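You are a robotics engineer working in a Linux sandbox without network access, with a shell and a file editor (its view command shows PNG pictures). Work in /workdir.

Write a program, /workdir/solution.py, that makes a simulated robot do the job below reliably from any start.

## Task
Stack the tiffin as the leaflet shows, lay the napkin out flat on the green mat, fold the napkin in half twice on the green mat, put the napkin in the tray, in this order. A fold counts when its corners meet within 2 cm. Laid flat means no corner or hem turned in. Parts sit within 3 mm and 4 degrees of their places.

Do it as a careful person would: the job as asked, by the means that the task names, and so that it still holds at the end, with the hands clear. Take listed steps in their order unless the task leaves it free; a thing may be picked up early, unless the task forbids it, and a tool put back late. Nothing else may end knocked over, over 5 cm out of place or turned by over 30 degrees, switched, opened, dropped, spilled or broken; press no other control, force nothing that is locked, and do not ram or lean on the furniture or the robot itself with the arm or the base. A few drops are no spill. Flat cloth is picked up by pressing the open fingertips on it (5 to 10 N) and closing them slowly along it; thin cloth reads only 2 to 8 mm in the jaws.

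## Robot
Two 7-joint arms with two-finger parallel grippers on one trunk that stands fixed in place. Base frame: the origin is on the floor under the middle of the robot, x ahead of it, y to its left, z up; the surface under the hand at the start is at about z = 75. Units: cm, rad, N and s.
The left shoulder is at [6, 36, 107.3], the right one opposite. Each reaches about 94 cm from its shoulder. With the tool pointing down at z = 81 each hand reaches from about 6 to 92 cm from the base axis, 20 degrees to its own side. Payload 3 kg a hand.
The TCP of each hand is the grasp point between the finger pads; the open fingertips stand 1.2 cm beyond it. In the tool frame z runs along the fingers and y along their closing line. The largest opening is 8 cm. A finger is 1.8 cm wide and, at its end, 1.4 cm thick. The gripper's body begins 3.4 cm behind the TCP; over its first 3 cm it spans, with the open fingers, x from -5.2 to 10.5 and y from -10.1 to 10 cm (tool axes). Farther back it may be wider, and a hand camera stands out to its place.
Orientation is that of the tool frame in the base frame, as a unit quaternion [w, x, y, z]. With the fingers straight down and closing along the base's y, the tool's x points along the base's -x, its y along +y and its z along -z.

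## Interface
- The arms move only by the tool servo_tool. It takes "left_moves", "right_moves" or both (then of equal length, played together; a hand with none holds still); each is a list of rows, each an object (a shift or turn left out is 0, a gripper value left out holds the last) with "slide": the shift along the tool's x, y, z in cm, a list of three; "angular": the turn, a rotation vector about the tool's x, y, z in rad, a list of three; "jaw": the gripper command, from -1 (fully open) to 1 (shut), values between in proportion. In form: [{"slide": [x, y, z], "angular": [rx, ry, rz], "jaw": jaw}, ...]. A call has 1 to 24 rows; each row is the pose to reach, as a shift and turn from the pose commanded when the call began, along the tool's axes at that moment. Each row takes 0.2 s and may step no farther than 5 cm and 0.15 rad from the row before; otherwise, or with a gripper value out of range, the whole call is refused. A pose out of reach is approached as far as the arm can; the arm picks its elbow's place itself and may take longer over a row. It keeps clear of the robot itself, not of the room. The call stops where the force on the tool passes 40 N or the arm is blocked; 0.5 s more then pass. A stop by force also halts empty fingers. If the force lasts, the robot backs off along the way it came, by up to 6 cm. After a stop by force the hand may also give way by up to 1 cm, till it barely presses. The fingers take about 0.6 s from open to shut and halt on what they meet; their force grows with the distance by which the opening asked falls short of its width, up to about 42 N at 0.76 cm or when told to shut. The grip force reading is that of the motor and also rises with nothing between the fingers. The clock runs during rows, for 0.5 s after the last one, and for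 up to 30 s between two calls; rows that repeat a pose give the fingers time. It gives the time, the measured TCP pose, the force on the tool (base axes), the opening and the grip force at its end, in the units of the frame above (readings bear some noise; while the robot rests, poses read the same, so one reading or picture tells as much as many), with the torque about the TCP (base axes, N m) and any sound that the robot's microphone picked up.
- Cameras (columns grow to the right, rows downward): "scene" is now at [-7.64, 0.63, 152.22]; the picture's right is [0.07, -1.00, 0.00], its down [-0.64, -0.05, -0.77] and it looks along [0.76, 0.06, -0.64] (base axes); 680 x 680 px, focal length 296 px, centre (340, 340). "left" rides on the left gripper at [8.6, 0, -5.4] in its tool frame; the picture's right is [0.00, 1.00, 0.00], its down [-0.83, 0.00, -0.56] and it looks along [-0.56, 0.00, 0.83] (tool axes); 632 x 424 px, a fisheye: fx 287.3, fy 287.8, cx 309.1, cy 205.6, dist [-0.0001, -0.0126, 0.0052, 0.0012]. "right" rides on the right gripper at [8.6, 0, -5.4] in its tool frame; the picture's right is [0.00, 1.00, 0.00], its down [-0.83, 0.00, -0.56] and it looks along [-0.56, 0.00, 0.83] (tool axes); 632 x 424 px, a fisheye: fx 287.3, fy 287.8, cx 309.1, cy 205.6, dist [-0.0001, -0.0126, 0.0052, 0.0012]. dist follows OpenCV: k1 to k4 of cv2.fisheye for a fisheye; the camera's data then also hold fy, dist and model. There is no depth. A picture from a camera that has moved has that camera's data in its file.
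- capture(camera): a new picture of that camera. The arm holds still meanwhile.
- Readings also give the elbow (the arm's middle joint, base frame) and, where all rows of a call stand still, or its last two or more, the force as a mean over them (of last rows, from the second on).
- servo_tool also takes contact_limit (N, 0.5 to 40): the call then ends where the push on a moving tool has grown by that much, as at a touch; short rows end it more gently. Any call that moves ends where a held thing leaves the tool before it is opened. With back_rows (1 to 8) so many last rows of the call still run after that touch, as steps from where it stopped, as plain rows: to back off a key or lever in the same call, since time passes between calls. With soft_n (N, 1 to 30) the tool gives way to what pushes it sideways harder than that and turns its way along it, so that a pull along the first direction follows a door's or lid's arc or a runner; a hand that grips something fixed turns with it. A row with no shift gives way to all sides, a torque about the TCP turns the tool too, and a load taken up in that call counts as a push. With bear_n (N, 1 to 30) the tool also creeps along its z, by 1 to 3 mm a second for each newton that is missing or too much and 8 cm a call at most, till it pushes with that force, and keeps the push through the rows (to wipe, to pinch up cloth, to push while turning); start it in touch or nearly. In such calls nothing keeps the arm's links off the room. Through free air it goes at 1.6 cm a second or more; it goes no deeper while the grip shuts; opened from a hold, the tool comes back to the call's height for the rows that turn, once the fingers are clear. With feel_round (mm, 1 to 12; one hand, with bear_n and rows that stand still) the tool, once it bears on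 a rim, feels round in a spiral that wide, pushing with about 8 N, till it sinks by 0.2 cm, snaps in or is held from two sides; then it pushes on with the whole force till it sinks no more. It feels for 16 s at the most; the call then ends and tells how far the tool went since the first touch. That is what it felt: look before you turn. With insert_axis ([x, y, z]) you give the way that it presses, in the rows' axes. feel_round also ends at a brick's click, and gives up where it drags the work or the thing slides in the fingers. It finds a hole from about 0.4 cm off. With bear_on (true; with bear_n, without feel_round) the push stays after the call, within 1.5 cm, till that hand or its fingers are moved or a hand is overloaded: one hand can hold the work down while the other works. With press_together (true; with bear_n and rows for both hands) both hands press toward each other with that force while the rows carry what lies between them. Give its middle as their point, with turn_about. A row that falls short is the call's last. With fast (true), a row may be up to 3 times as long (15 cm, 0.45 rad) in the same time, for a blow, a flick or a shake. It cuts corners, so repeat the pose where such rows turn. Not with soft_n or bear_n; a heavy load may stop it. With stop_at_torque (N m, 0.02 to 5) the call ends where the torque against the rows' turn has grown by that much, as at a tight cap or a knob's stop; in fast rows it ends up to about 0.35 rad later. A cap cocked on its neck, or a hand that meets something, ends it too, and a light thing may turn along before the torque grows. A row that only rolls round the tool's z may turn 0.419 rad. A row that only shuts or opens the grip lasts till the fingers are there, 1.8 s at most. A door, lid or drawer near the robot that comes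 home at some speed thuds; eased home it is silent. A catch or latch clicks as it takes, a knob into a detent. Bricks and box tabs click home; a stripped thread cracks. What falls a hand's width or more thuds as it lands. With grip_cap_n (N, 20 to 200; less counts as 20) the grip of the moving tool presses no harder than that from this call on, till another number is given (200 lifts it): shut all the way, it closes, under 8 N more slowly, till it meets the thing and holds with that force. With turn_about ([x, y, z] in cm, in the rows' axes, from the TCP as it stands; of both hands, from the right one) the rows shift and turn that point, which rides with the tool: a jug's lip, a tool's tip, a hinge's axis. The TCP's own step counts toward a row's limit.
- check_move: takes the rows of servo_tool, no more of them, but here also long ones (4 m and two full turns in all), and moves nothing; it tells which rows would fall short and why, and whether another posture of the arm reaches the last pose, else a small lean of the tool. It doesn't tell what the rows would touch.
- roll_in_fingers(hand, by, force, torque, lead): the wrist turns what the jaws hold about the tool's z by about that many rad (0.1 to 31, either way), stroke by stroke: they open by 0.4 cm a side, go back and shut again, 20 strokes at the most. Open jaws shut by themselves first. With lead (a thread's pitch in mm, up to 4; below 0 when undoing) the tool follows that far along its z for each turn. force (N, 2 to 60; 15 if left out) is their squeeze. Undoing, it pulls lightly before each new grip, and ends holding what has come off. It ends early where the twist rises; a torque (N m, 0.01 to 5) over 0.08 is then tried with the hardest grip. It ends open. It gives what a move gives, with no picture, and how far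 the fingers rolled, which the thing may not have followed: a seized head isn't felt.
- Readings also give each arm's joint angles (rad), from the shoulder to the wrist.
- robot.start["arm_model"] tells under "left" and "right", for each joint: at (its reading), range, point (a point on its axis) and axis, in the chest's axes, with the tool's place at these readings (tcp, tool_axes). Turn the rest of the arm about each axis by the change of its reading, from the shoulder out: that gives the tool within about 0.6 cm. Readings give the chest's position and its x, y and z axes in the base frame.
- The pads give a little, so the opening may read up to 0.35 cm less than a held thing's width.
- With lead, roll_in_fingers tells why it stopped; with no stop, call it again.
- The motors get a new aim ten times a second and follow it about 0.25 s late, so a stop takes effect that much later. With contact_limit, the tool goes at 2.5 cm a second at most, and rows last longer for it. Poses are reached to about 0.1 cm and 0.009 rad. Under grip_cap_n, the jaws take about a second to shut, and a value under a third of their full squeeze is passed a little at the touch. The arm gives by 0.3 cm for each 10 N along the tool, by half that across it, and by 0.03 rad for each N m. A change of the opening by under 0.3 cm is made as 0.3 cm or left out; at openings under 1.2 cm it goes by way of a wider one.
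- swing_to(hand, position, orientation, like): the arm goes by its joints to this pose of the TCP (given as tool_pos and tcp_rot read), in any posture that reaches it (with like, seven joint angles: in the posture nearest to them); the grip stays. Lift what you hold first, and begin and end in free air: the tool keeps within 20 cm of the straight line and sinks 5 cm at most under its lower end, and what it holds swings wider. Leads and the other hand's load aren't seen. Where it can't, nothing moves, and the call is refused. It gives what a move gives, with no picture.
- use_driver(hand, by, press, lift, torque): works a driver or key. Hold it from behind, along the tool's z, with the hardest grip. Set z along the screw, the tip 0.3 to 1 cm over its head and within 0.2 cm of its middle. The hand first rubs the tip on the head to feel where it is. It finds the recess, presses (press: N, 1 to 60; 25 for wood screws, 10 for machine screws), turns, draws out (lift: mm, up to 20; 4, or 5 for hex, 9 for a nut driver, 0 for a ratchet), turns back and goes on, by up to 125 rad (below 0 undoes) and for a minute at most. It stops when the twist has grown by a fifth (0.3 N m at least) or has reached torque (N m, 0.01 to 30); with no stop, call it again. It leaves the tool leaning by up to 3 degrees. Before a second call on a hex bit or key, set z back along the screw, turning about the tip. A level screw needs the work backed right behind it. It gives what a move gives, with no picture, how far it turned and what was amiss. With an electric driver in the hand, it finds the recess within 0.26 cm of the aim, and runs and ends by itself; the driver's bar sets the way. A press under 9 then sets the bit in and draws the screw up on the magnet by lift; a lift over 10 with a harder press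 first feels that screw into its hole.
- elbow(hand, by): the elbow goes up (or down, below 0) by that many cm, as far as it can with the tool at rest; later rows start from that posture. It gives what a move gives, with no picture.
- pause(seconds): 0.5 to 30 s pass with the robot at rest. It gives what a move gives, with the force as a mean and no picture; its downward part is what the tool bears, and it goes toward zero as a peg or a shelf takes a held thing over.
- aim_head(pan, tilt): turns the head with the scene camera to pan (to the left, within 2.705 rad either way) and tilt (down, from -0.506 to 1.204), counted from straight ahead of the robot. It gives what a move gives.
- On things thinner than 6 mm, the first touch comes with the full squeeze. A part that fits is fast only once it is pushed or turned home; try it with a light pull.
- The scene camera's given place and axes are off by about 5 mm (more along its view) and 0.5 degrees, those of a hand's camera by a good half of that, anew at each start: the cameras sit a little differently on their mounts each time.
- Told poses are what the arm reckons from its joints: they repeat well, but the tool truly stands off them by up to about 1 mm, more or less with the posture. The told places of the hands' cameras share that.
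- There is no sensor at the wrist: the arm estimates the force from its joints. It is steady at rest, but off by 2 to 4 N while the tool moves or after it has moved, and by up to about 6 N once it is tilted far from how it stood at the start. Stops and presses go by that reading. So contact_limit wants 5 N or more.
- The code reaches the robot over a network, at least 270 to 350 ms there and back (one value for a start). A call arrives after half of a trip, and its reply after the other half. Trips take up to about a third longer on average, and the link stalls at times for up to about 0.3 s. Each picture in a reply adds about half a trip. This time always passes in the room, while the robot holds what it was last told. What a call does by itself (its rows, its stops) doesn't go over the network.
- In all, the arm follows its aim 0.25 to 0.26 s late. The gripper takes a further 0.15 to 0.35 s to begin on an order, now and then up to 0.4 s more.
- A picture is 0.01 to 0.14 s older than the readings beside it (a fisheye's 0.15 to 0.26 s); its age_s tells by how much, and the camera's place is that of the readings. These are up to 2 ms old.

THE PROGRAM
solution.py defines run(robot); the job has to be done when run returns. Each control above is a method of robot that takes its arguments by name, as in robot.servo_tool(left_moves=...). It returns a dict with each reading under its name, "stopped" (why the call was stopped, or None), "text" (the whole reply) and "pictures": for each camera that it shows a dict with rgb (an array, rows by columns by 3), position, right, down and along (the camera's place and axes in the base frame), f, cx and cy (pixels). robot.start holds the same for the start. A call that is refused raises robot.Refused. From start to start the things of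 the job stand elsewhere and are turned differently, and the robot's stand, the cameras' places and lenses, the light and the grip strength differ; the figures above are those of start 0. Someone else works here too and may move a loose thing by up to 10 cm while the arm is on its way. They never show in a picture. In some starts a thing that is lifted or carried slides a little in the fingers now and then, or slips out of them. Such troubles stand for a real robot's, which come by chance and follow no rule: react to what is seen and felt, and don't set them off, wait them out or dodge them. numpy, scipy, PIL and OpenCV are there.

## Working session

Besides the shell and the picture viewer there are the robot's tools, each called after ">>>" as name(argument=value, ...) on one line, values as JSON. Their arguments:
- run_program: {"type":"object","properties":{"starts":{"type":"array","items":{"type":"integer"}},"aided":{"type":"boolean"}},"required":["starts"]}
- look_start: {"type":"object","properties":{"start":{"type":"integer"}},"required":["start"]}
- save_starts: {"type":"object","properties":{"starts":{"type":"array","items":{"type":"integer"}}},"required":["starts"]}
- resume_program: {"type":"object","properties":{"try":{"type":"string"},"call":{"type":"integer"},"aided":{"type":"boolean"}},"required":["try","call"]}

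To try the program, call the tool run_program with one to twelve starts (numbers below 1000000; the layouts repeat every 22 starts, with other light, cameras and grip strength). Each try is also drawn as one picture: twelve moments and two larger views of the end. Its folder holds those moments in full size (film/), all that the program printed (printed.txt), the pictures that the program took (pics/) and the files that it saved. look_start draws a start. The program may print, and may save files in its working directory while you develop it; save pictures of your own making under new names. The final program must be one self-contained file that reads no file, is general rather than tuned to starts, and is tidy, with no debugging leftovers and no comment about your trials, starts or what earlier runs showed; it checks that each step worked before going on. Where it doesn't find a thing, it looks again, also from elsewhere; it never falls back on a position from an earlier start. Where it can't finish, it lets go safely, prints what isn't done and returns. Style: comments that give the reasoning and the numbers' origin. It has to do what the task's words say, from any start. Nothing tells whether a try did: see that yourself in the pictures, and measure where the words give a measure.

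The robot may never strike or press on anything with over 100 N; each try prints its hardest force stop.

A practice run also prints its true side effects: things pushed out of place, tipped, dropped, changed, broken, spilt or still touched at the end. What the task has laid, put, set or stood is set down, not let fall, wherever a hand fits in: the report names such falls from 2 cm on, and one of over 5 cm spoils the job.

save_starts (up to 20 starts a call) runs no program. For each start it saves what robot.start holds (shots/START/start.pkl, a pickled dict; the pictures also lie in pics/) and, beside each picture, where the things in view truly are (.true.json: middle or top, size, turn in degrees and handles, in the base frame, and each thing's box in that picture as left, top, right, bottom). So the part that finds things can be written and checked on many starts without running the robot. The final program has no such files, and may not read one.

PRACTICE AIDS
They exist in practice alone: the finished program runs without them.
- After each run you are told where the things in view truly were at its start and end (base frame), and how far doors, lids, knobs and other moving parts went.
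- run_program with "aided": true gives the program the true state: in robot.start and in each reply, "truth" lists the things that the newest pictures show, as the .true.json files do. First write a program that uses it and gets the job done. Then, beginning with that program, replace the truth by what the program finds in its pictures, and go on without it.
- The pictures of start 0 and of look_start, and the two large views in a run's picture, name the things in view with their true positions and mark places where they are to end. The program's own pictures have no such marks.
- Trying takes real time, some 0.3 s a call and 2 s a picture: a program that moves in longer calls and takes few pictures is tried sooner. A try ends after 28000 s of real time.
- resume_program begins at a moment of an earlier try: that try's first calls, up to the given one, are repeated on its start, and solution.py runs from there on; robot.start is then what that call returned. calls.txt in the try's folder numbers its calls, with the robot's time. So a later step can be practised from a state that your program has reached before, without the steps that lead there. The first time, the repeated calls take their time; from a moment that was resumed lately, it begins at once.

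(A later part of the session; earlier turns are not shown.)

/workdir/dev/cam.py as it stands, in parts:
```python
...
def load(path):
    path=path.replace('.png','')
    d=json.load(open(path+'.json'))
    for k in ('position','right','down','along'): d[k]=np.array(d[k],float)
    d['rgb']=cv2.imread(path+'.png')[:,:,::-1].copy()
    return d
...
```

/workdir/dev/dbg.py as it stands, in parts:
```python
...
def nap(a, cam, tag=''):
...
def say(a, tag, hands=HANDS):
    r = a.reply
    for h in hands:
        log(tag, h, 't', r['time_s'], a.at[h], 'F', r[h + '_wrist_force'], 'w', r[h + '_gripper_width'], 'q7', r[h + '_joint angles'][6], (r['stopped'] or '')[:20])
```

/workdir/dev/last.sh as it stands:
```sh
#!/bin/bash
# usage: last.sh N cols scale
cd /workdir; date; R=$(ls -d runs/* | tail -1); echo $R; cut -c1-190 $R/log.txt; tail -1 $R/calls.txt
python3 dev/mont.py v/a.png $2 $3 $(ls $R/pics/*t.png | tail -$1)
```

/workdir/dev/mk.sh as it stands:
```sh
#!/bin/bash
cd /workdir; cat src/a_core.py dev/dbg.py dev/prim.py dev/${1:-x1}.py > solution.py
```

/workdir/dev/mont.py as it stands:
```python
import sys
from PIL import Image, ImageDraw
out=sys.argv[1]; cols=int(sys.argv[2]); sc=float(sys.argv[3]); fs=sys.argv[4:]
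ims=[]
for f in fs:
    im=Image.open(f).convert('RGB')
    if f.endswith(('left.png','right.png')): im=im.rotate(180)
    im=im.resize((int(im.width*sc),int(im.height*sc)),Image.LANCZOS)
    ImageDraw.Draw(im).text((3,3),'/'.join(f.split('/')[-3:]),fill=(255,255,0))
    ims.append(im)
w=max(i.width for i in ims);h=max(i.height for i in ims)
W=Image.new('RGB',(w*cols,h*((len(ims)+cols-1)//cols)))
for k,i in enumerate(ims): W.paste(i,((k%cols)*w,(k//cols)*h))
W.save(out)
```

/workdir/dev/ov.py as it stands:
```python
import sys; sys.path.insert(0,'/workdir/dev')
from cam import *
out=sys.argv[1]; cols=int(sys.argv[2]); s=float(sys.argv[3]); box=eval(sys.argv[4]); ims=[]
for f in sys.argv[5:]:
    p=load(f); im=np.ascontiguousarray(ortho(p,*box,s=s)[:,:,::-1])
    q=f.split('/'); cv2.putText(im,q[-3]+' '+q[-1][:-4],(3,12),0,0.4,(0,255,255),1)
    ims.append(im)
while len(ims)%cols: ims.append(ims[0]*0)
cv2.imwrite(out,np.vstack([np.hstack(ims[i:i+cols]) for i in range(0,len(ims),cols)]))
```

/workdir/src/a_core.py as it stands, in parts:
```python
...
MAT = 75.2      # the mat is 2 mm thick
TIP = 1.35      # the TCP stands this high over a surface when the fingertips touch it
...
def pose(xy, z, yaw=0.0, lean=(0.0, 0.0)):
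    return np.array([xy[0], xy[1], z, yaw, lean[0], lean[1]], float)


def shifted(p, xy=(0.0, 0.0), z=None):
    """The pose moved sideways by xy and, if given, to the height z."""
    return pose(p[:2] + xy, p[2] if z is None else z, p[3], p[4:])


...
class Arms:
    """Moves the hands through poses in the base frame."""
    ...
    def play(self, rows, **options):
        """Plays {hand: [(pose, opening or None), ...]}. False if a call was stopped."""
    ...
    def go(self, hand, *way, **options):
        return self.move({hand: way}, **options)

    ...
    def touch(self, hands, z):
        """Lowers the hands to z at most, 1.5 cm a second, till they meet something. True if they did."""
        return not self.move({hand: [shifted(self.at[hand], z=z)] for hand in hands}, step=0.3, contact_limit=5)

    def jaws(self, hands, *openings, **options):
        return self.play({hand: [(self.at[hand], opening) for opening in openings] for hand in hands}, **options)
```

View /workdir/v/a.png

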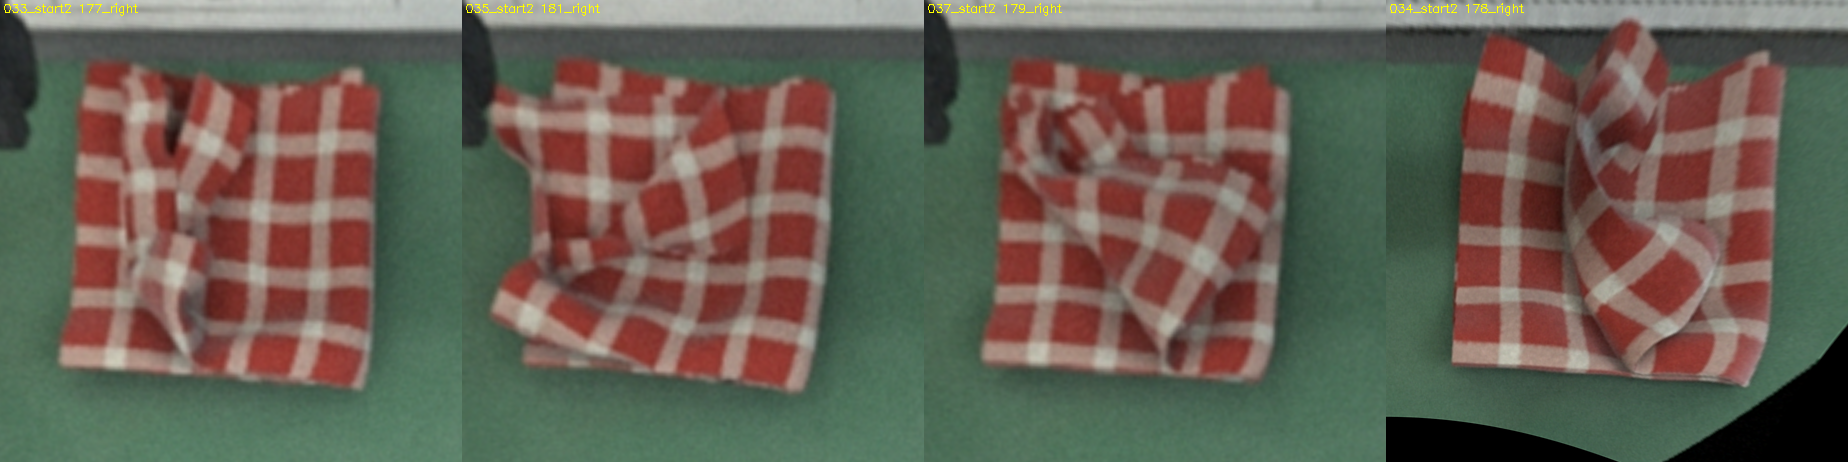

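View /workdir/v/b.png

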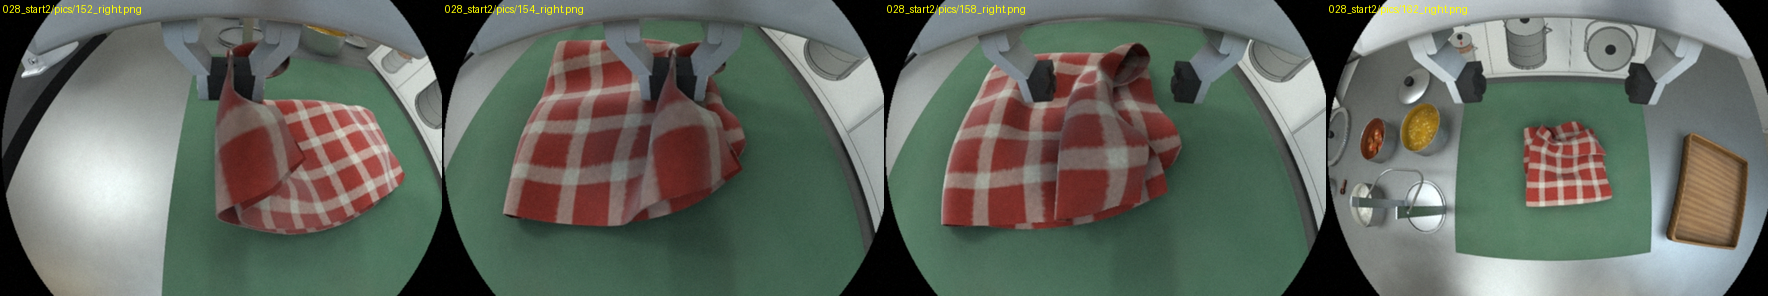

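```bash
cd /workdir && cat >> dev/prim.py <<'EOF'

def iron(a, h, pin, fwd, yaw, z=MAT, w=8.0, f=5, lean=(0, 0), rate=0.65, hover=82):
    """the trailing pad's face stays at `pin`; the other finger opens along fwd"""
    fwd = np.asarray(fwd, float); lean = np.asarray(lean, float)
    at = lambda v, zz: pose(np.asarray(pin) + fwd * v / 2 - lean * 1.2, zz, yaw, lean)
    a.go(h, at(0, max(hover, a.at[h][2] - 6)), at(0, z + TIP + 1.5), opening=0)
    a.touch([h], z + TIP - 0.6)
    a.jaws([h], None, None, bear_n=f)
    zz = a.at[h][2]
    a.play({h: [(at(v, zz), v) for v in list(np.arange(1.3, w, rate)) + [w, w, w]]}, bear_n=f)
    say(a, 'ironed', [h])
    nap(a, h, 'ironed')
    a.go(h, shifted(a.at[h], z=zz + 4.5), step=1.5)
EOF
cat > dev/x1.py <<'EOF'

def run(robot):
    a = Arms(robot)
    a.go('right', pose((55, -25), 100, 0))
    h = 'left'
    a.go(h, pose((74, 15), 104, 0), pose((76, 5), 92, 0))
    fwd = (0, 1)
    iron(a, h, (78.5, 3.0), fwd, 0, lean=(0.15, 0))
    iron(a, h, (71.5, 4.0), fwd, 0)
    iron(a, h, (78.5, 6.5), fwd, 0, lean=(0.1, 0))
    iron(a, h, (71.5, 6.5), fwd, 0)
    a.go(h, pose((70, 7), 98, 0, (-0.3, 0)), opening=8)
    nap(a, h, 'end')
EOF
dev/mk.sh
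```

```text
(no output)
```

>>> resume_program(try="033_start2", call=131, aided=true)

```text
start 2: the program ran to its end; ended at 345 s after 28 calls; force stops 0; side effects: none; picture: runs/038_start2/film.png
truly, at the start (base frame, cm): rice tin middle [56.4, 43.0, 77.3], turned -68.0 degrees; dal tin middle [72.5, 27.0, 77.3], turned -90.0 degrees; stew tin middle [70.7, 41.3, 77.3], turned -95.0 degrees; tiffin lid middle [84.5, 35.0, 76.7], turned -77.0 degrees; napkin middle [84.3, -33.9, 76.7], its own corners [[83.0, -24.0, 75.3], [88.5, -30.8, 75.1], [91.6, -40.3, 75.1], [76.8, -33.1, 75.1]], 26% lying open; green mat top [66.5, 2.5, 75.2], turned 90.0 degrees; tray top [59.4, -30.8, 75.5], turned -108.0 degrees; tray middle [59.4, -30.8, 76.4], turned -108.0 degrees; tiffin carrier middle [58.7, 27.0, 82.0], turned -90.0 degrees
truly, at the end (base frame, cm): rice tin middle [56.4, 43.0, 77.3], turned -68.0 degrees; dal tin middle [72.5, 27.0, 77.3], turned -90.0 degrees; stew tin middle [70.7, 41.3, 77.3], turned -95.0 degrees; tiffin lid middle [84.5, 35.0, 76.7], turned -77.0 degrees; napkin middle [74.8, 9.4, 75.6], its own corners [[80.8, 13.5, 75.3], [82.1, 13.4, 75.3], [81.8, 15.8, 75.3], [81.8, 16.5, 76.0]], 27% lying open; green mat top [66.5, 2.5, 75.2], turned 90.0 degrees; tray top [59.4, -30.8, 75.5], turned -108.0 degrees; tray middle [59.4, -30.8, 76.4], turned -108.0 degrees; tiffin leaflet middle [93.7, 4.5, 88.3], turned -90.0 degrees; tiffin carrier middle [58.7, 27.0, 82.0], turned -90.0 degrees
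```

```bash
cd /workdir && dev/last.sh 5 3 0.85
```

```text
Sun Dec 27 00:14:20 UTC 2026
runs/038_start2
ironed left t 305.6 [78.33  6.91 76.84 -0.    0.15  0.01] F [-0.1, -4.9, 3.6] w 7.97 q7 0.31 
   NAP ironed [[80.8, 13.5, 75.3], [81.9, 12.6, 76.0], [81.3, 13.0, 75.9], [81.3, 11.7, 76.3]] open 0.25 top 77.6 sides [1.6 0.7 1.4 2.1]
ironed left t 317.1 [71.51  7.87 76.72 -0.    0.    0.01] F [1.1, -1.9, 4.7] w 7.82 q7 0.28 
   NAP ironed [[80.8, 13.5, 75.6], [81.9, 12.6, 76.1], [81.4, 13.0, 76.1], [81.6, 11.6, 76.3]] open 0.25 top 76.7 sides [1.5 0.6 1.4 2.2]
ironed left t 328.2 [78.47 10.33 76.75  0.    0.1  -0.  ] F [-2.3, -3.4, 6.0] w 7.98 q7 0.26 
   NAP ironed [[80.8, 13.6, 75.3], [82.1, 12.9, 75.3], [81.5, 14.9, 75.3], [81.4, 15.2, 76.0]] open 0.26 top 77.2 sides [1.5 2.1 0.8 1.8]
ironed left t 339.6 [71.48 10.34 76.7   0.    0.01  0.  ] F [-0.6, -3.5, 4.6] w 7.8 q7 0.26 
   NAP ironed [[80.8, 13.6, 75.3], [82.1, 13.4, 75.3], [81.8, 15.8, 75.3], [81.8, 16.4, 75.9]] open 0.26 top 77.8 sides [1.3 2.4 0.8 3. ]
   NAP end [[80.8, 13.5, 75.3], [82.1, 13.4, 75.3], [81.8, 15.8, 75.3], [81.8, 16.5, 76.0]] open 0.27 top 77.3 sides [1.3 2.4 1.  3.2]
159 344.2 s capture
```

View /workdir/v/a.png

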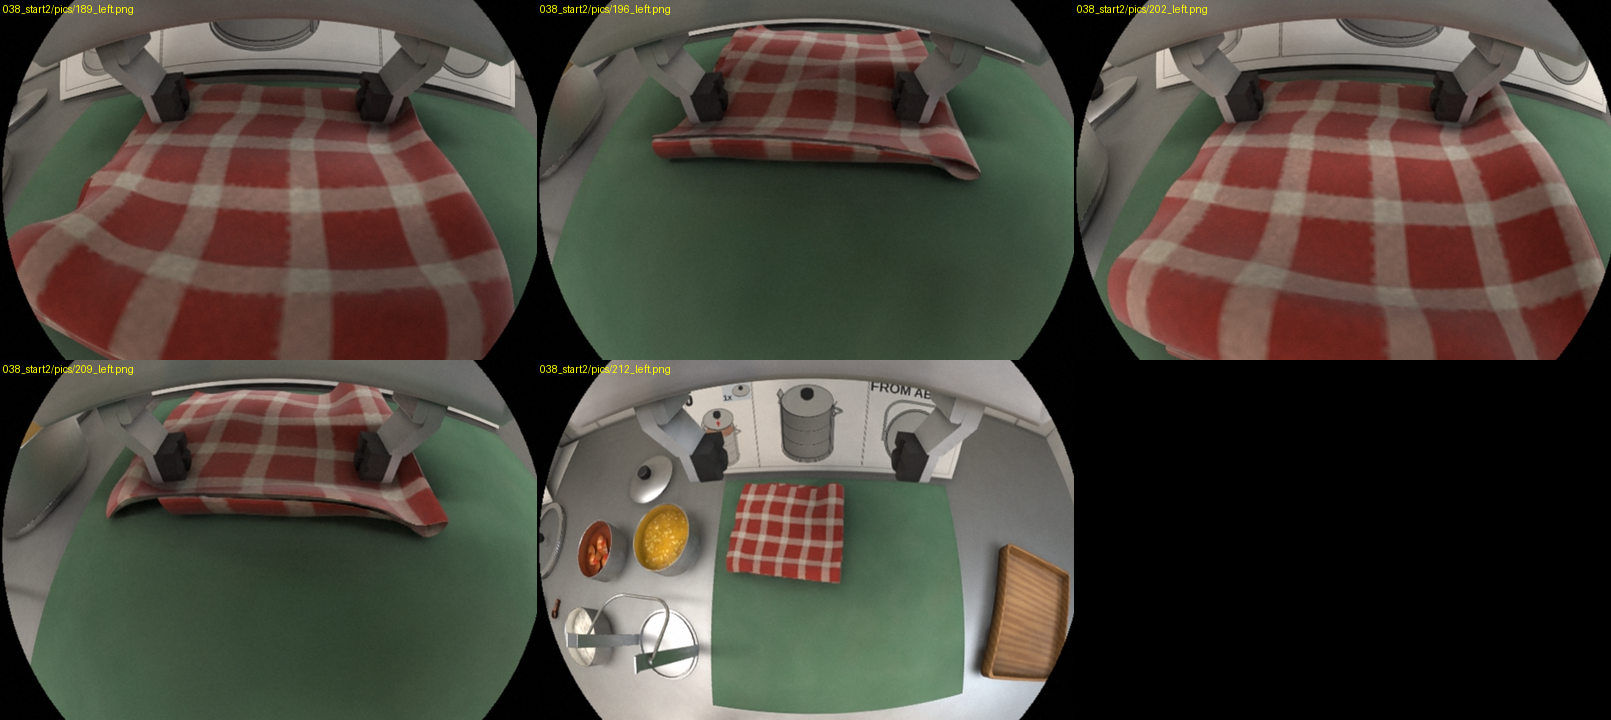

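```bash
cd /workdir && python3 dev/ov.py v/a.png 6 6 "(30,90,-25,28)" $(ls runs/008_start{0,2,7,10}/pics/01[45]_left.png runs/008_start{0,2,7,10}/pics/02[89]_right.png 2>/dev/null) runs/015_start2/pics/052_right.png runs/016_start2/pics/073_right.png runs/017_start2/pics/067_right.png runs/023_start2/pics/100_right.png runs/024_start2/pics/102_right.png runs/025_start2/pics/111_right.png runs/026_start2/pics/137_right.png runs/029_start2/pics/134_right.png runs/029_start2/pics/150_right.png; for r in 022 023 024 025; do echo == $r; cut -c1-170 runs/${r}_start2/log.txt; done; cat dev/base.py | sed -n 1,200p | grep -n -A14 "def stretch"
```

```text
== 022
start left t 111.3 [ 4.4970e+01  3.6590e+01  1.0399e+02  0.0000e+00 -1.0000e-02 -0.0000e+00] F [0.7, -0.3, 0.6] w 6.97 q7 -0.14 
start right t 111.3 [ 6.2100e+01  2.4000e+00  1.0794e+02 -0.0000e+00 -3.7000e-01 -1.0000e-02] F [1.2, 0.3, -1.0] w 8.0 q7 0.56 
ready left t 115.3 [ 54.03  20.   100.01   1.57   0.     0.  ] F [0.3, 1.0, -1.5] w 6.97 q7 1.86 
ready right t 115.3 [ 53.99 -10.98  99.93   1.57   0.     0.  ] F [-0.4, 0.5, -0.5] w 8.0 q7 -1.09 
   !! 123.1 ['stopped in row 5 (left hand): the force on the tool passed its limit at 40 N (the readings are from after the stop); the commanded pose is now the measured 
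gather left t 123.1 [54.78 13.67 76.6   1.57  0.    0.  ] F [-1.5, -1.2, 1.0] w 4.06 q7 1.9 stopped in row 5 (le
gather right t 123.1 [ 5.464e+01 -1.079e+01  7.657e+01  1.570e+00  0.000e+00 -1.000e-02] F [-0.3, 1.1, 0.8] w 4.1 q7 -1.03 stopped in row 5 (le
   !! 124.3 ['stopped in row 3 (left hand): the force on the tool passed its limit at 40 N (the readings are from after the stop); the commanded pose is now the measured 
gather left t 124.3 [55.26 13.69 76.61  1.57 -0.    0.  ] F [-1.5, -0.6, 0.0] w 2.84 q7 1.9 stopped in row 3 (le
gather right t 124.3 [ 55.12 -10.74  76.55   1.58   0.    -0.  ] F [-0.8, 1.1, 1.0] w 2.81 q7 -1.04 stopped in row 3 (le
gather left t 126.6 [ 5.704e+01  1.357e+01  7.668e+01  1.570e+00 -1.000e-02  0.000e+00] F [-5.9, -1.8, 7.5] w 0.79 q7 1.88 
gather right t 126.6 [ 56.85 -10.69  76.55   1.57   0.    -0.  ] F [-4.4, 1.2, 7.6] w 0.22 q7 -1.05 
== 023
   NAP gathered [[55.6, 15.2, 75.4], [77.2, 15.0, 75.5], [76.1, -11.3, 75.3], [56.8, -10.6, 76.5]] open 0.78 top 77.9 sides [21.6 26.3 19.3 25.9]
up left t 130.4 [ 75.92  13.67 100.78   1.57   0.     0.  ] F [0.7, -1.4, -2.0] w 0.22 q7 1.81 
up right t 130.4 [ 76.22 -10.92 100.6    1.57  -0.    -0.  ] F [0.3, 0.7, -0.2] w 0.22 q7 -1.2 
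   NAP up [[74.8, 15.2, 99.9], [78.2, 15.2, 79.2], [76.0, -11.1, 77.6], [76.2, -10.8, 100.5]] open 0.12 top 102.0 sides [21.  26.4 22.9 26. ]
   NAP up [[74.8, 15.2, 99.9], [78.1, 15.2, 79.2], [76.2, -11.1, 77.6], [76.2, -10.8, 100.6]] open 0.12 top 102.0 sides [21.  26.4 23.  26. ]
laid left t 136.4 [60.05 12.09 77.5   1.57  0.   -0.  ] F [0.9, -1.4, 1.4] w 0.22 q7 1.85 
laid right t 136.4 [ 60.03 -12.15  77.58   1.57   0.     0.  ] F [0.8, 1.1, -0.4] w 0.22 q7 -1.1 
   NAP laid [[59.0, 13.6, 76.6], [80.6, 14.3, 75.4], [81.9, -12.8, 75.3], [60.0, -12.0, 77.5]] open 0.84 top 78.9 sides [21.6 27.1 22.  25.6]
   NAP laid [[59.0, 13.6, 76.7], [80.6, 14.3, 75.4], [81.9, -12.8, 75.3], [60.0, -12.0, 77.5]] open 0.84 top 79.0 sides [21.7 27.1 22.  25.6]
spread left t 142.8 [57.3  12.06 76.54  1.57  0.01 -0.01] F [4.3, 0.3, 3.8] w 6.0 q7 1.86 
spread right t 142.8 [ 57.18 -12.1   76.51   1.57   0.01   0.  ] F [2.9, 0.6, 3.8] w 6.07 q7 -1.06 
   NAP spread [[57.9, 13.8, 75.5], [80.5, 14.3, 75.4], [81.5, -12.9, 75.3], [57.0, -12.2, 76.2]] open 0.87 top 78.0 sides [22.6 27.2 24.5 26. ]
   NAP spread [[57.9, 13.8, 75.5], [80.5, 14.3, 75.4], [81.5, -12.9, 75.3], [57.0, -12.2, 76.2]] open 0.87 top 78.0 sides [22.6 27.2 24.5 26. ]
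   NAP end [[57.9, 13.8, 75.5], [80.5, 14.3, 75.4], [81.5, -12.9, 75.3], [57.0, -12.2, 76.2]] open 0.87 top 78.0 sides [22.6 27.2 24.5 26. ]
== 024
opened left t 150.8 [55.07 12.12 76.58  1.57  0.   -0.  ] F [-0.9, 0.8, 3.8] w 7.97 q7 1.83 
opened right t 150.8 [ 54.98 -12.09  76.5    1.57   0.01   0.  ] F [-2.8, 0.6, 5.8] w 7.97 q7 -1.04 
pulled left t 152.8 [58.94 12.13 76.57  1.57  0.   -0.  ] F [-9.5, 1.4, 13.5] w 8.0 q7 1.81 
pulled right t 152.8 [ 58.92 -12.08  76.52   1.56   0.01   0.  ] F [-3.6, 0.6, 5.0] w 7.96 q7 -1.07 
   NAP pulled [[54.4, 13.6, 75.6], [75.5, 14.3, 75.4], [76.8, -12.7, 75.3], [57.0, -13.0, 76.0]] open 0.78 top 78.5 sides [21.1 27.  19.8 26.7]
   NAP pulled [[54.4, 13.6, 75.6], [75.5, 14.3, 75.4], [76.8, -12.7, 75.3], [57.0, -13.0, 76.0]] open 0.78 top 78.5 sides [21.1 27.  19.8 26.7]
   NAP end [[54.4, 13.6, 75.6], [75.5, 14.3, 75.4], [76.8, -12.7, 75.3], [57.0, -13.0, 76.0]] open 0.78 top 78.0 sides [21.1 27.  19.8 26.7]
== 025
   !! 167.9 ['right hand out of reach, approached as far as the arm can: row 7 (row 7: the arm is stretched; short by 0.5 cm and 0.0 rad)']
dragged right t 167.9 [77.42  0.12 76.53  0.   -0.    0.01] F [-2.1, 2.4, 4.0] w 0.0 q7 0.45 
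   NAP dragged [[54.4, 13.6, 75.6], [78.3, 13.9, 75.4], [79.9, -13.1, 75.3], [57.0, -13.0, 76.0]] open 0.89 top 77.6 sides [23.9 27.  22.9 26.7]
scoop left t 195.1 [56.77 12.23 76.56  1.57  0.01 -0.01] F [2.9, -2.9, 6.6] w 0.31 q7 1.84 
scoop right t 195.1 [ 58.98 -11.24  76.54   1.57   0.    -0.  ] F [0.1, 2.0, 6.2] w 0.26 q7 -1.0 
   NAP scooped [[56.7, 13.2, 75.5], [78.4, 13.9, 75.3], [80.1, -12.8, 75.3], [58.9, -12.2, 76.1]] open 0.83 top 78.2 sides [21.7 26.8 21.2 25.5]
   NAP scooped [[56.7, 13.2, 75.5], [78.4, 13.9, 75.3], [80.1, -12.8, 75.3], [58.9, -12.2, 76.1]] open 0.83 top 78.2 sides [21.7 26.8 21.2 25.5]
up left t 199.3 [ 57.06  11.71 100.56   1.57  -0.01   0.  ] F [-0.1, -0.2, -2.4] w 0.22 q7 1.98 
up right t 199.3 [ 56.98 -11.85 100.71   1.57   0.    -0.  ] F [0.2, 0.4, -1.0] w 0.22 q7 -1.1 
   NAP up [[57.0, 12.6, 99.5], [60.9, 11.4, 77.8], [55.9, -14.4, 77.9], [56.9, -12.8, 100.2]] open 0.12 top 102.3 sides [22.1 26.3 22.4 25.4]
   NAP up [[57.0, 12.6, 99.5], [60.3, 12.0, 77.8], [57.2, -14.4, 77.8], [56.9, -12.8, 100.2]] open 0.12 top 102.3 sides [22.  26.6 22.5 25.4]
35:def stretch(h, p, R):
36-    """Distance from the shoulder to the wrist centre."""
37-    d = np.asarray(p, float) - 21.0 * R[:, 2] - SHOULDER[h]
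38-    along = d @ R[:, 2]
39-    return math.hypot(along, math.sqrt(max(d @ d - along * along, 0)) - 8.8)
40-
41-
42-def reachable(h, p, R, limit=70.0):
43-    """The pose, leaned outward by as little as the reach asks for."""
44-    out = (np.asarray(p, float) - SHOULDER[h])[:2]
45-    for a in np.arange(0, 1.0, 0.04):
46-        Q = lean(R, out, a)
47-        if stretch(h, p, Q) <= limit:
48-            break
49-    return np.asarray(p, float), Q
```

View /workdir/v/a.png

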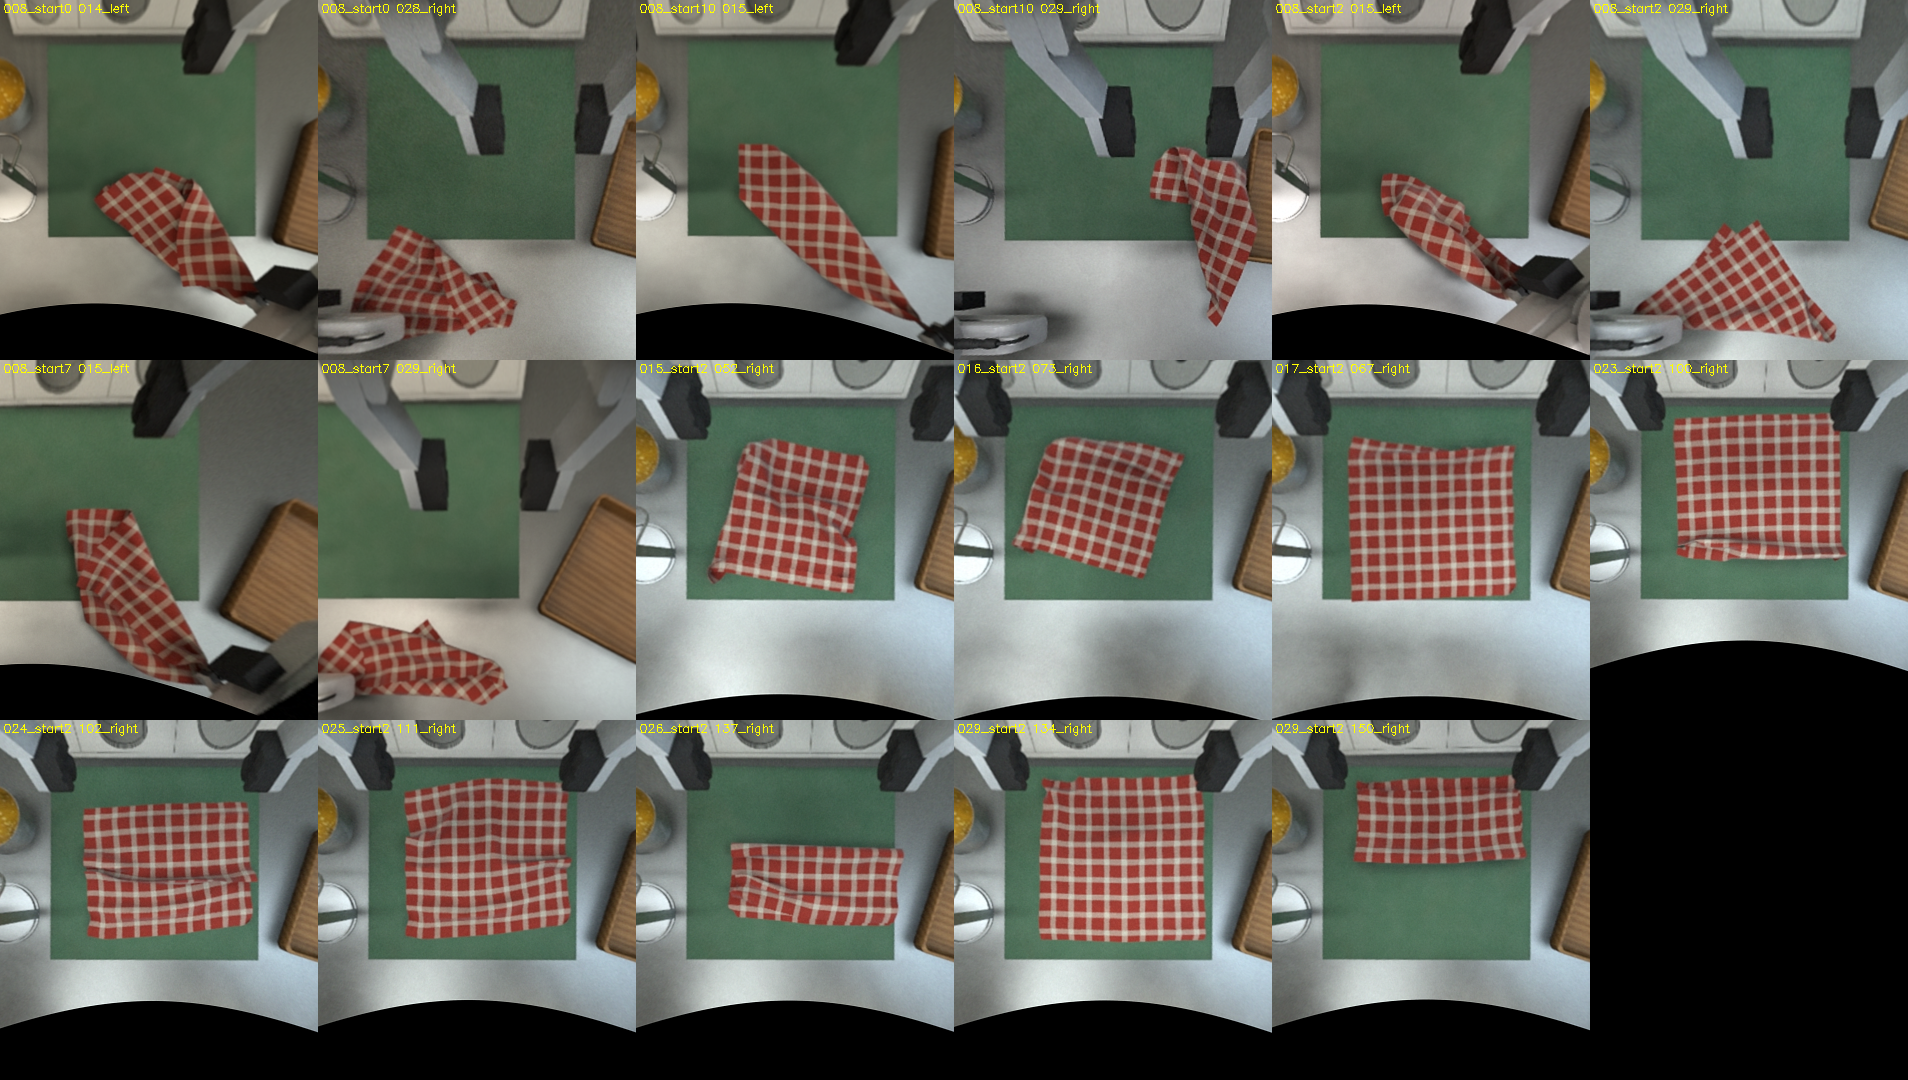

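```bash
cd /workdir && ls runs/003_start0/pics/*.png runs/004_start0/pics/*.png; cat dev/e2.py; python3 dev/mont.py v/a.png 3 1.0 $(ls runs/003_start0/pics/*left.png | tail -n +2 | head -9)
```

```text
runs/003_start0/pics/000_left.png
runs/003_start0/pics/000_right.png
runs/003_start0/pics/000_scene.png
runs/003_start0/pics/002_right.png
runs/003_start0/pics/004_right.png
runs/003_start0/pics/009_left.png
runs/003_start0/pics/012_left.png
runs/003_start0/pics/014_left.png
runs/003_start0/pics/018_left.png
runs/003_start0/pics/021_left.png
runs/003_start0/pics/024_left.png
runs/003_start0/pics/028_left.png
runs/003_start0/pics/030_left.png
runs/003_start0/pics/035_left.png
runs/003_start0/pics/037_left.png
runs/003_start0/pics/040_right.png
runs/003_start0/pics/042_right.png
runs/003_start0/pics/043_scene.png
runs/004_start0/pics/000_left.png
runs/004_start0/pics/000_right.png
runs/004_start0/pics/000_scene.png
runs/004_start0/pics/003_left.png
runs/004_start0/pics/007_left.png
runs/004_start0/pics/010_left.png
runs/004_start0/pics/014_left.png
runs/004_start0/pics/017_left.png
runs/004_start0/pics/019_left.png
runs/004_start0/pics/023_left.png
runs/004_start0/pics/027_left.png
runs/004_start0/pics/031_left.png
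runs/004_start0/pics/033_left.png
runs/004_start0/pics/038_left.png
runs/004_start0/pics/041_left.png
runs/004_start0/pics/043_left.png
runs/004_start0/pics/047_left.png
runs/004_start0/pics/051_left.png
runs/004_start0/pics/055_left.png
runs/004_start0/pics/057_left.png
runs/004_start0/pics/061_left.png
runs/004_start0/pics/064_left.png
runs/004_start0/pics/066_left.png
runs/004_start0/pics/070_left.png
runs/004_start0/pics/075_left.png
runs/004_start0/pics/078_left.png
runs/004_start0/pics/084_left.png
runs/004_start0/pics/089_left.png
def truth(r, name):
    for t in r['truth']:
        if t['name'] == name and 'centre' in t:
            return t

def show(robot, cam, names):
    r = robot.capture(camera=cam)
    for n in names:
        t = truth(r, n)
        if t: print('   TRUE', n, t['centre'], t.get('tilt'), t.get('foot_top_z'), t.get('yaw'))
    return r

def run(robot):
    b = Bot(robot)
    S = robot.start
    print(type(S['truth']), S['truth'][0])
    C = np.array([58.0, 27.0])
    h = 'left'
    top = 75.9
    for name, phi in (('rice tin', 180), ('dal tin', 45), ('stew tin', 90)):
        c = np.array(truth(S, name)['centre'][:2])
        a = math.radians(phi)
        g = c + 4.7 * np.array([math.cos(a), math.sin(a)])
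        R = down(a - math.pi / 2)
        b.go(h, [*g, 96], R, w=2.0)
        b.go(h, [*g, 82]); show(robot, h, [name])
        b.go(h, [*g, 79.2], step=1, contact_limit=6); b.say('down', h)
        b.grip(h, 0, 3); b.say('shut', h); show(robot, h, [name])
        b.go(h, [*g, 83], step=1); b.say('lift', h); show(robot, h, [name])
        b.go(h, [*g, 96], step=2)
        b.go(h, [C[0] - 4.7, C[1], 96], down(math.pi / 2), step=2, turn=0.1); b.say('over', h); show(robot, h, [name, 'tiffin carrier'])
        b.go(h, [C[0] - 4.7, C[1], top + 4.2 + 1.0], step=1, contact_limit=8); b.say('near', h); show(robot, h, [name, 'tiffin carrier'])
        b.go(h, [C[0] - 4.7, C[1], top + 4.2 - 1.2], step=0.2, contact_limit=6); b.say('touch', h); show(robot, h, [name, 'tiffin carrier'])
        b.grip(h, 1.5, 3); b.say('open', h)
        b.go(h, [C[0] - 4.7, C[1], 96], step=2); r = show(robot, h, [name, 'tiffin carrier'])
        top = truth(r, name)['foot_top_z'][1]
    name = 'tiffin lid'
    c = np.array(truth(S, name)['centre'][:2])
    b.go(h, [*c, 96], down(0), w=5)
    b.go(h, [*c, 78.0], step=2, contact_limit=6); b.say('down', h); show(robot, h, [name])
    b.grip(h, 0, 3); b.say('shut', h)
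    b.go(h, [*c, 96], step=2); show(robot, h, [name])
    b.go(h, [*C, 96], step=2)
    b.go(h, [*C, top + 2], step=0.3, contact_limit=6); b.say('touch', h); show(robot, h, [name])
    b.grip(h, 5, 3)
    b.go(h, [*C, 100], step=2)
    b.go(h, [42, 27, 90], down(0, 0.5)); show(robot, h, ['rice tin', 'dal tin', 'stew tin', name, 'tiffin carrier'])
```

View /workdir/v/a.png

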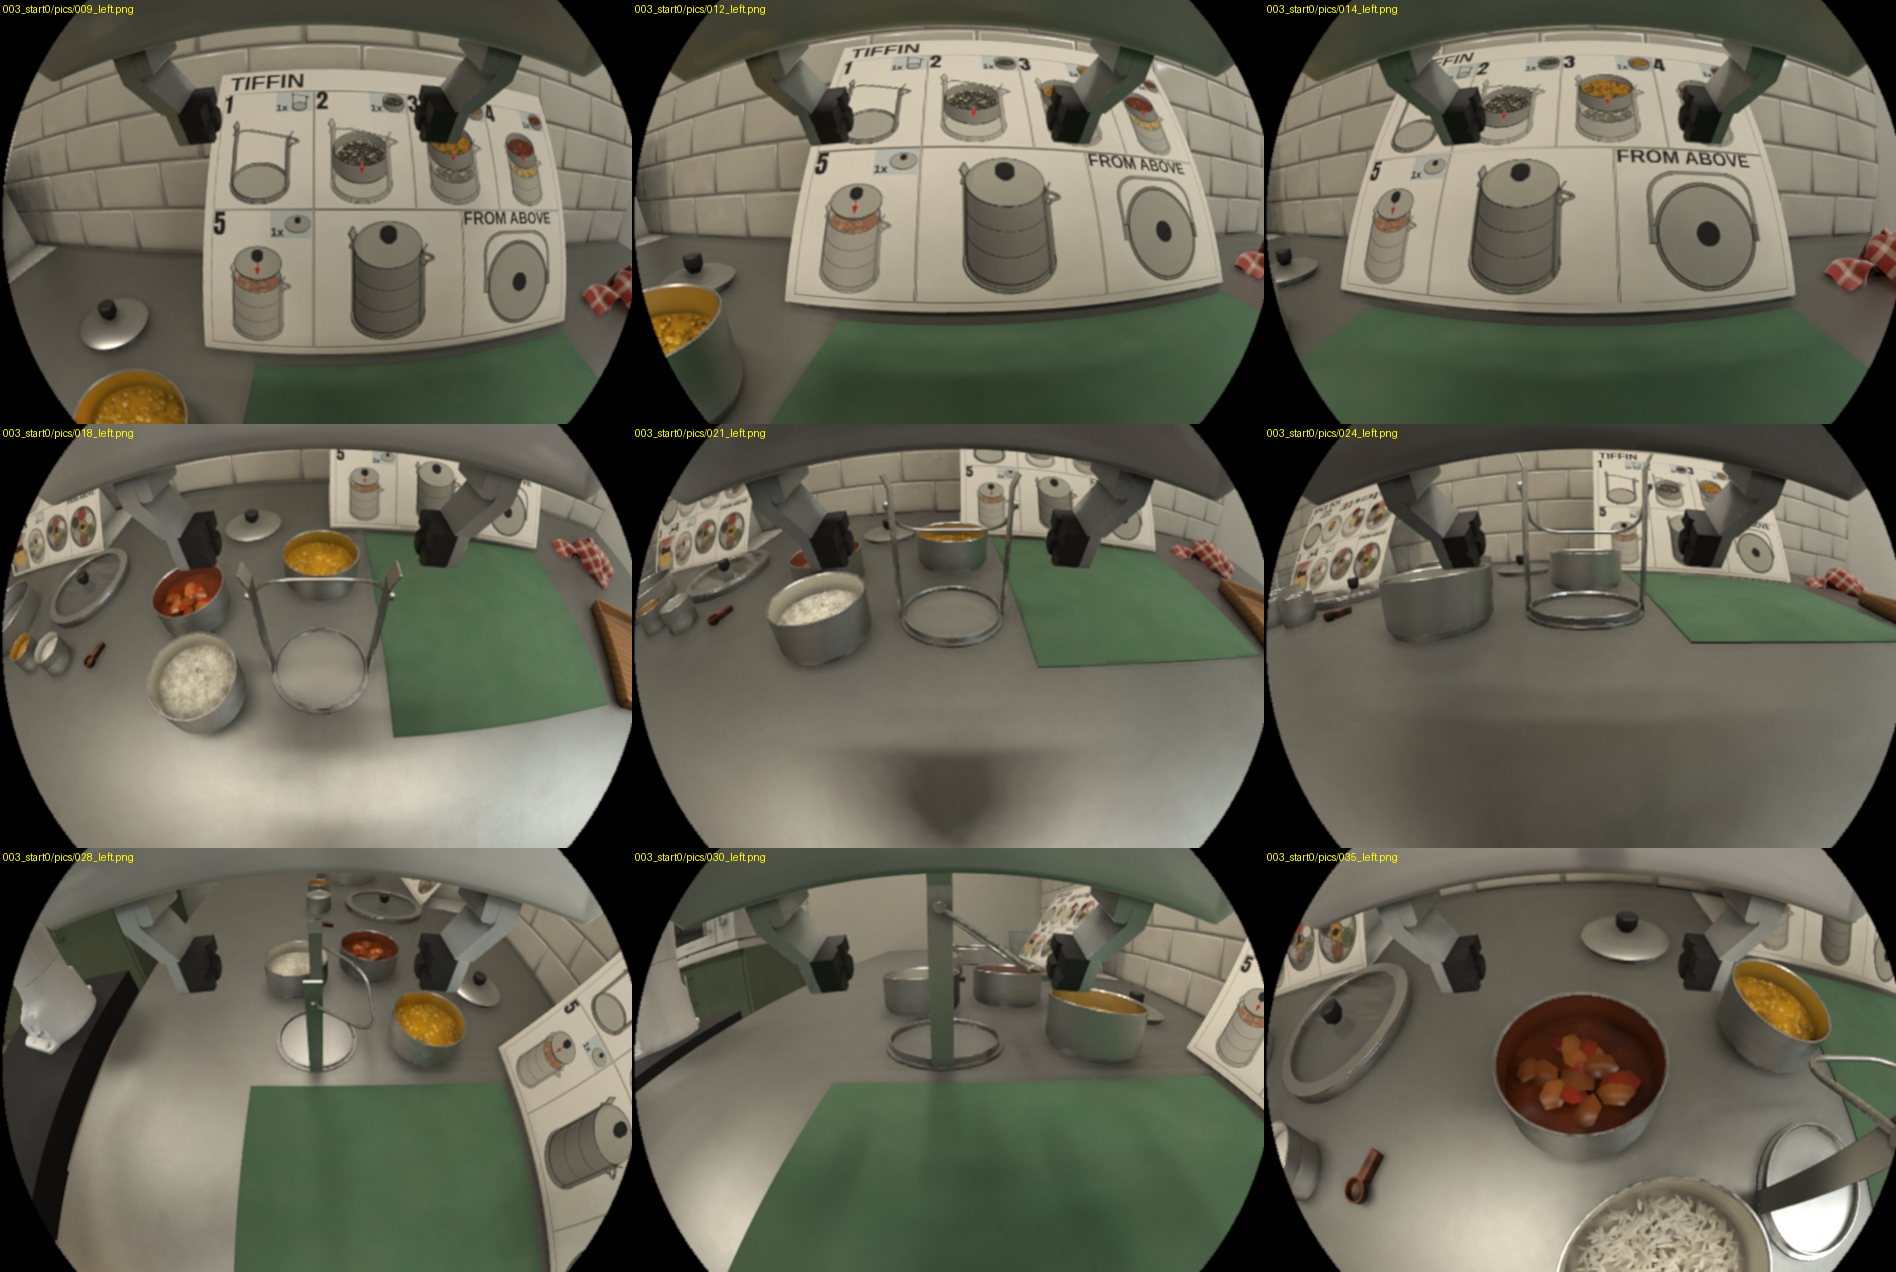

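```bash
cd /workdir && python3 dev/mont.py v/a.png 4 0.76 $(for n in 003 010 014 017 023 027 038 043 051 061 066 070 075 078 084 089; do echo runs/004_start0/pics/${n}_left.png; done); python3 - <<'EOF'
import json,glob
for s in range(22):
    d=json.load(open(f'shots/{s}/pics/000_scene.true.json'))['things']
    o={}
    for t in d:
        if 'centre' in t: o[t['name']]=t['centre'][:2]
    for f in ('left','right'):
        for t in json.load(open(f'shots/{s}/pics/000_{f}.true.json'))['things']:
            if 'centre' in t: o[t['name']]=t['centre'][:2]
    print(s,{k:o.get(k) for k in ('tiffin carrier','rice tin','dal tin','stew tin','tiffin lid','tray')})
EOF
```

```text
0 {'tiffin carrier': [58.7, 27.0], 'rice tin': [54.9, 39.4], 'dal tin': [72.2, 27.0], 'stew tin': [66.4, 43.2], 'tiffin lid': [85.0, 38.6], 'tray': [56.5, -30.0]}
1 {'tiffin carrier': [58.7, 17.0], 'rice tin': [45.2, 27.4], 'dal tin': [71.8, 16.8], 'stew tin': [69.9, 31.5], 'tiffin lid': [84.2, 28.3], 'tray': [60.5, -39.4]}
2 {'tiffin carrier': [58.7, 27.0], 'rice tin': [56.4, 43.0], 'dal tin': [72.5, 27.0], 'stew tin': [70.7, 41.3], 'tiffin lid': [84.5, 35.0], 'tray': [59.4, -30.8]}
3 {'tiffin carrier': [58.7, 27.0], 'rice tin': [53.2, 43.3], 'dal tin': [71.3, 28.1], 'stew tin': [69.2, 44.3], 'tiffin lid': [86.0, 34.3], 'tray': [59.9, -28.2]}
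4 {'tiffin carrier': [58.7, 27.0], 'rice tin': [56.5, 44.5], 'dal tin': [72.5, 27.0], 'stew tin': [70.0, 43.8], 'tiffin lid': [85.9, 33.6], 'tray': [54.6, -29.9]}
5 {'tiffin carrier': [58.7, 27.0], 'rice tin': [52.0, 44.4], 'dal tin': [71.5, 28.4], 'stew tin': [71.7, 40.2], 'tiffin lid': [84.1, 31.9], 'tray': [60.7, -29.5]}
6 {'tiffin carrier': [58.7, 37.0], 'rice tin': [54.4, 50.8], 'dal tin': [72.5, 37.0], 'stew tin': [68.7, 54.4], 'tiffin lid': [86.0, 46.8], 'tray': [58.6, -17.7]}
7 {'tiffin carrier': [58.7, 37.0], 'rice tin': [54.2, 51.7], 'dal tin': [72.5, 37.0], 'stew tin': [68.6, 53.9], 'tiffin lid': [84.0, 49.1], 'tray': [52.4, -21.6]}
8 {'tiffin carrier': [58.7, 27.0], 'rice tin': [56.4, 41.8], 'dal tin': [71.3, 27.9], 'stew tin': [71.3, 40.2], 'tiffin lid': [85.7, 38.0], 'tray': [61.4, -33.6]}
9 {'tiffin carrier': [58.7, 37.0], 'rice tin': [54.0, 51.2], 'dal tin': [71.9, 36.9], 'stew tin': [67.6, 55.0], 'tiffin lid': [86.3, 44.0], 'tray': [60.3, -21.1]}
10 {'tiffin carrier': [58.7, 27.0], 'rice tin': [44.8, 36.0], 'dal tin': [71.4, 27.9], 'stew tin': [64.9, 40.9], 'tiffin lid': [81.0, 39.8], 'tray': [56.2, -30.4]}
11 {'tiffin carrier': [58.7, 37.0], 'rice tin': [57.8, 55.1], 'dal tin': [72.5, 37.0], 'stew tin': [70.9, 50.3], 'tiffin lid': [83.8, 43.1], 'tray': [61.3, -19.0]}
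12 {'tiffin carrier': [58.7, 37.0], 'rice tin': [45.5, 41.8], 'dal tin': [72.0, 36.9], 'stew tin': [65.0, 52.2], 'tiffin lid': [85.8, 45.4], 'tray': [57.9, -19.8]}
13 {'tiffin carrier': None, 'rice tin': [56.9, 41.1], 'dal tin': [72.1, 27.1], 'stew tin': [71.7, 43.6], 'tiffin lid': [84.9, 37.3], 'tray': [57.4, -31.5]}
14 {'tiffin carrier': [58.7, 27.0], 'rice tin': [49.9, 41.2], 'dal tin': [72.5, 27.0], 'stew tin': [68.5, 40.7], 'tiffin lid': [83.7, 33.0], 'tray': [60.8, -32.6]}
15 {'tiffin carrier': [58.7, 27.0], 'rice tin': [53.0, 41.4], 'dal tin': [72.5, 27.0], 'stew tin': [69.9, 43.9], 'tiffin lid': [85.2, 37.8], 'tray': [60.7, -30.2]}
16 {'tiffin carrier': [58.7, 37.0], 'rice tin': [45.0, 51.1], 'dal tin': [71.7, 37.2], 'stew tin': [66.4, 53.2], 'tiffin lid': [80.6, 49.7], 'tray': [60.8, -19.5]}
17 {'tiffin carrier': [58.7, 27.0], 'rice tin': [57.0, 41.2], 'dal tin': [71.0, 27.0], 'stew tin': [70.7, 43.8], 'tiffin lid': [85.6, 34.8], 'tray': [54.1, -32.7]}
18 {'tiffin carrier': [58.7, 37.0], 'rice tin': [49.7, 53.4], 'dal tin': [71.8, 38.0], 'stew tin': [69.8, 51.9], 'tiffin lid': [85.3, 47.4], 'tray': [61.6, -19.5]}
19 {'tiffin carrier': None, 'rice tin': [54.1, 61.7], 'dal tin': [72.5, 47.0], 'stew tin': [66.6, 62.6], 'tiffin lid': [79.9, 61.8], 'tray': [54.8, -12.6]}
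20 {'tiffin carrier': [58.7, 37.0], 'rice tin': [55.5, 53.0], 'dal tin': [71.6, 37.5], 'stew tin': [67.5, 53.1], 'tiffin lid': [80.7, 50.7], 'tray': [53.6, -18.1]}
21 {'tiffin carrier': [58.7, 27.0], 'rice tin': [54.2, 42.7], 'dal tin': [71.7, 27.8], 'stew tin': [68.4, 41.6], 'tiffin lid': [84.0, 33.4], 'tray': [58.2, -30.9]}
```

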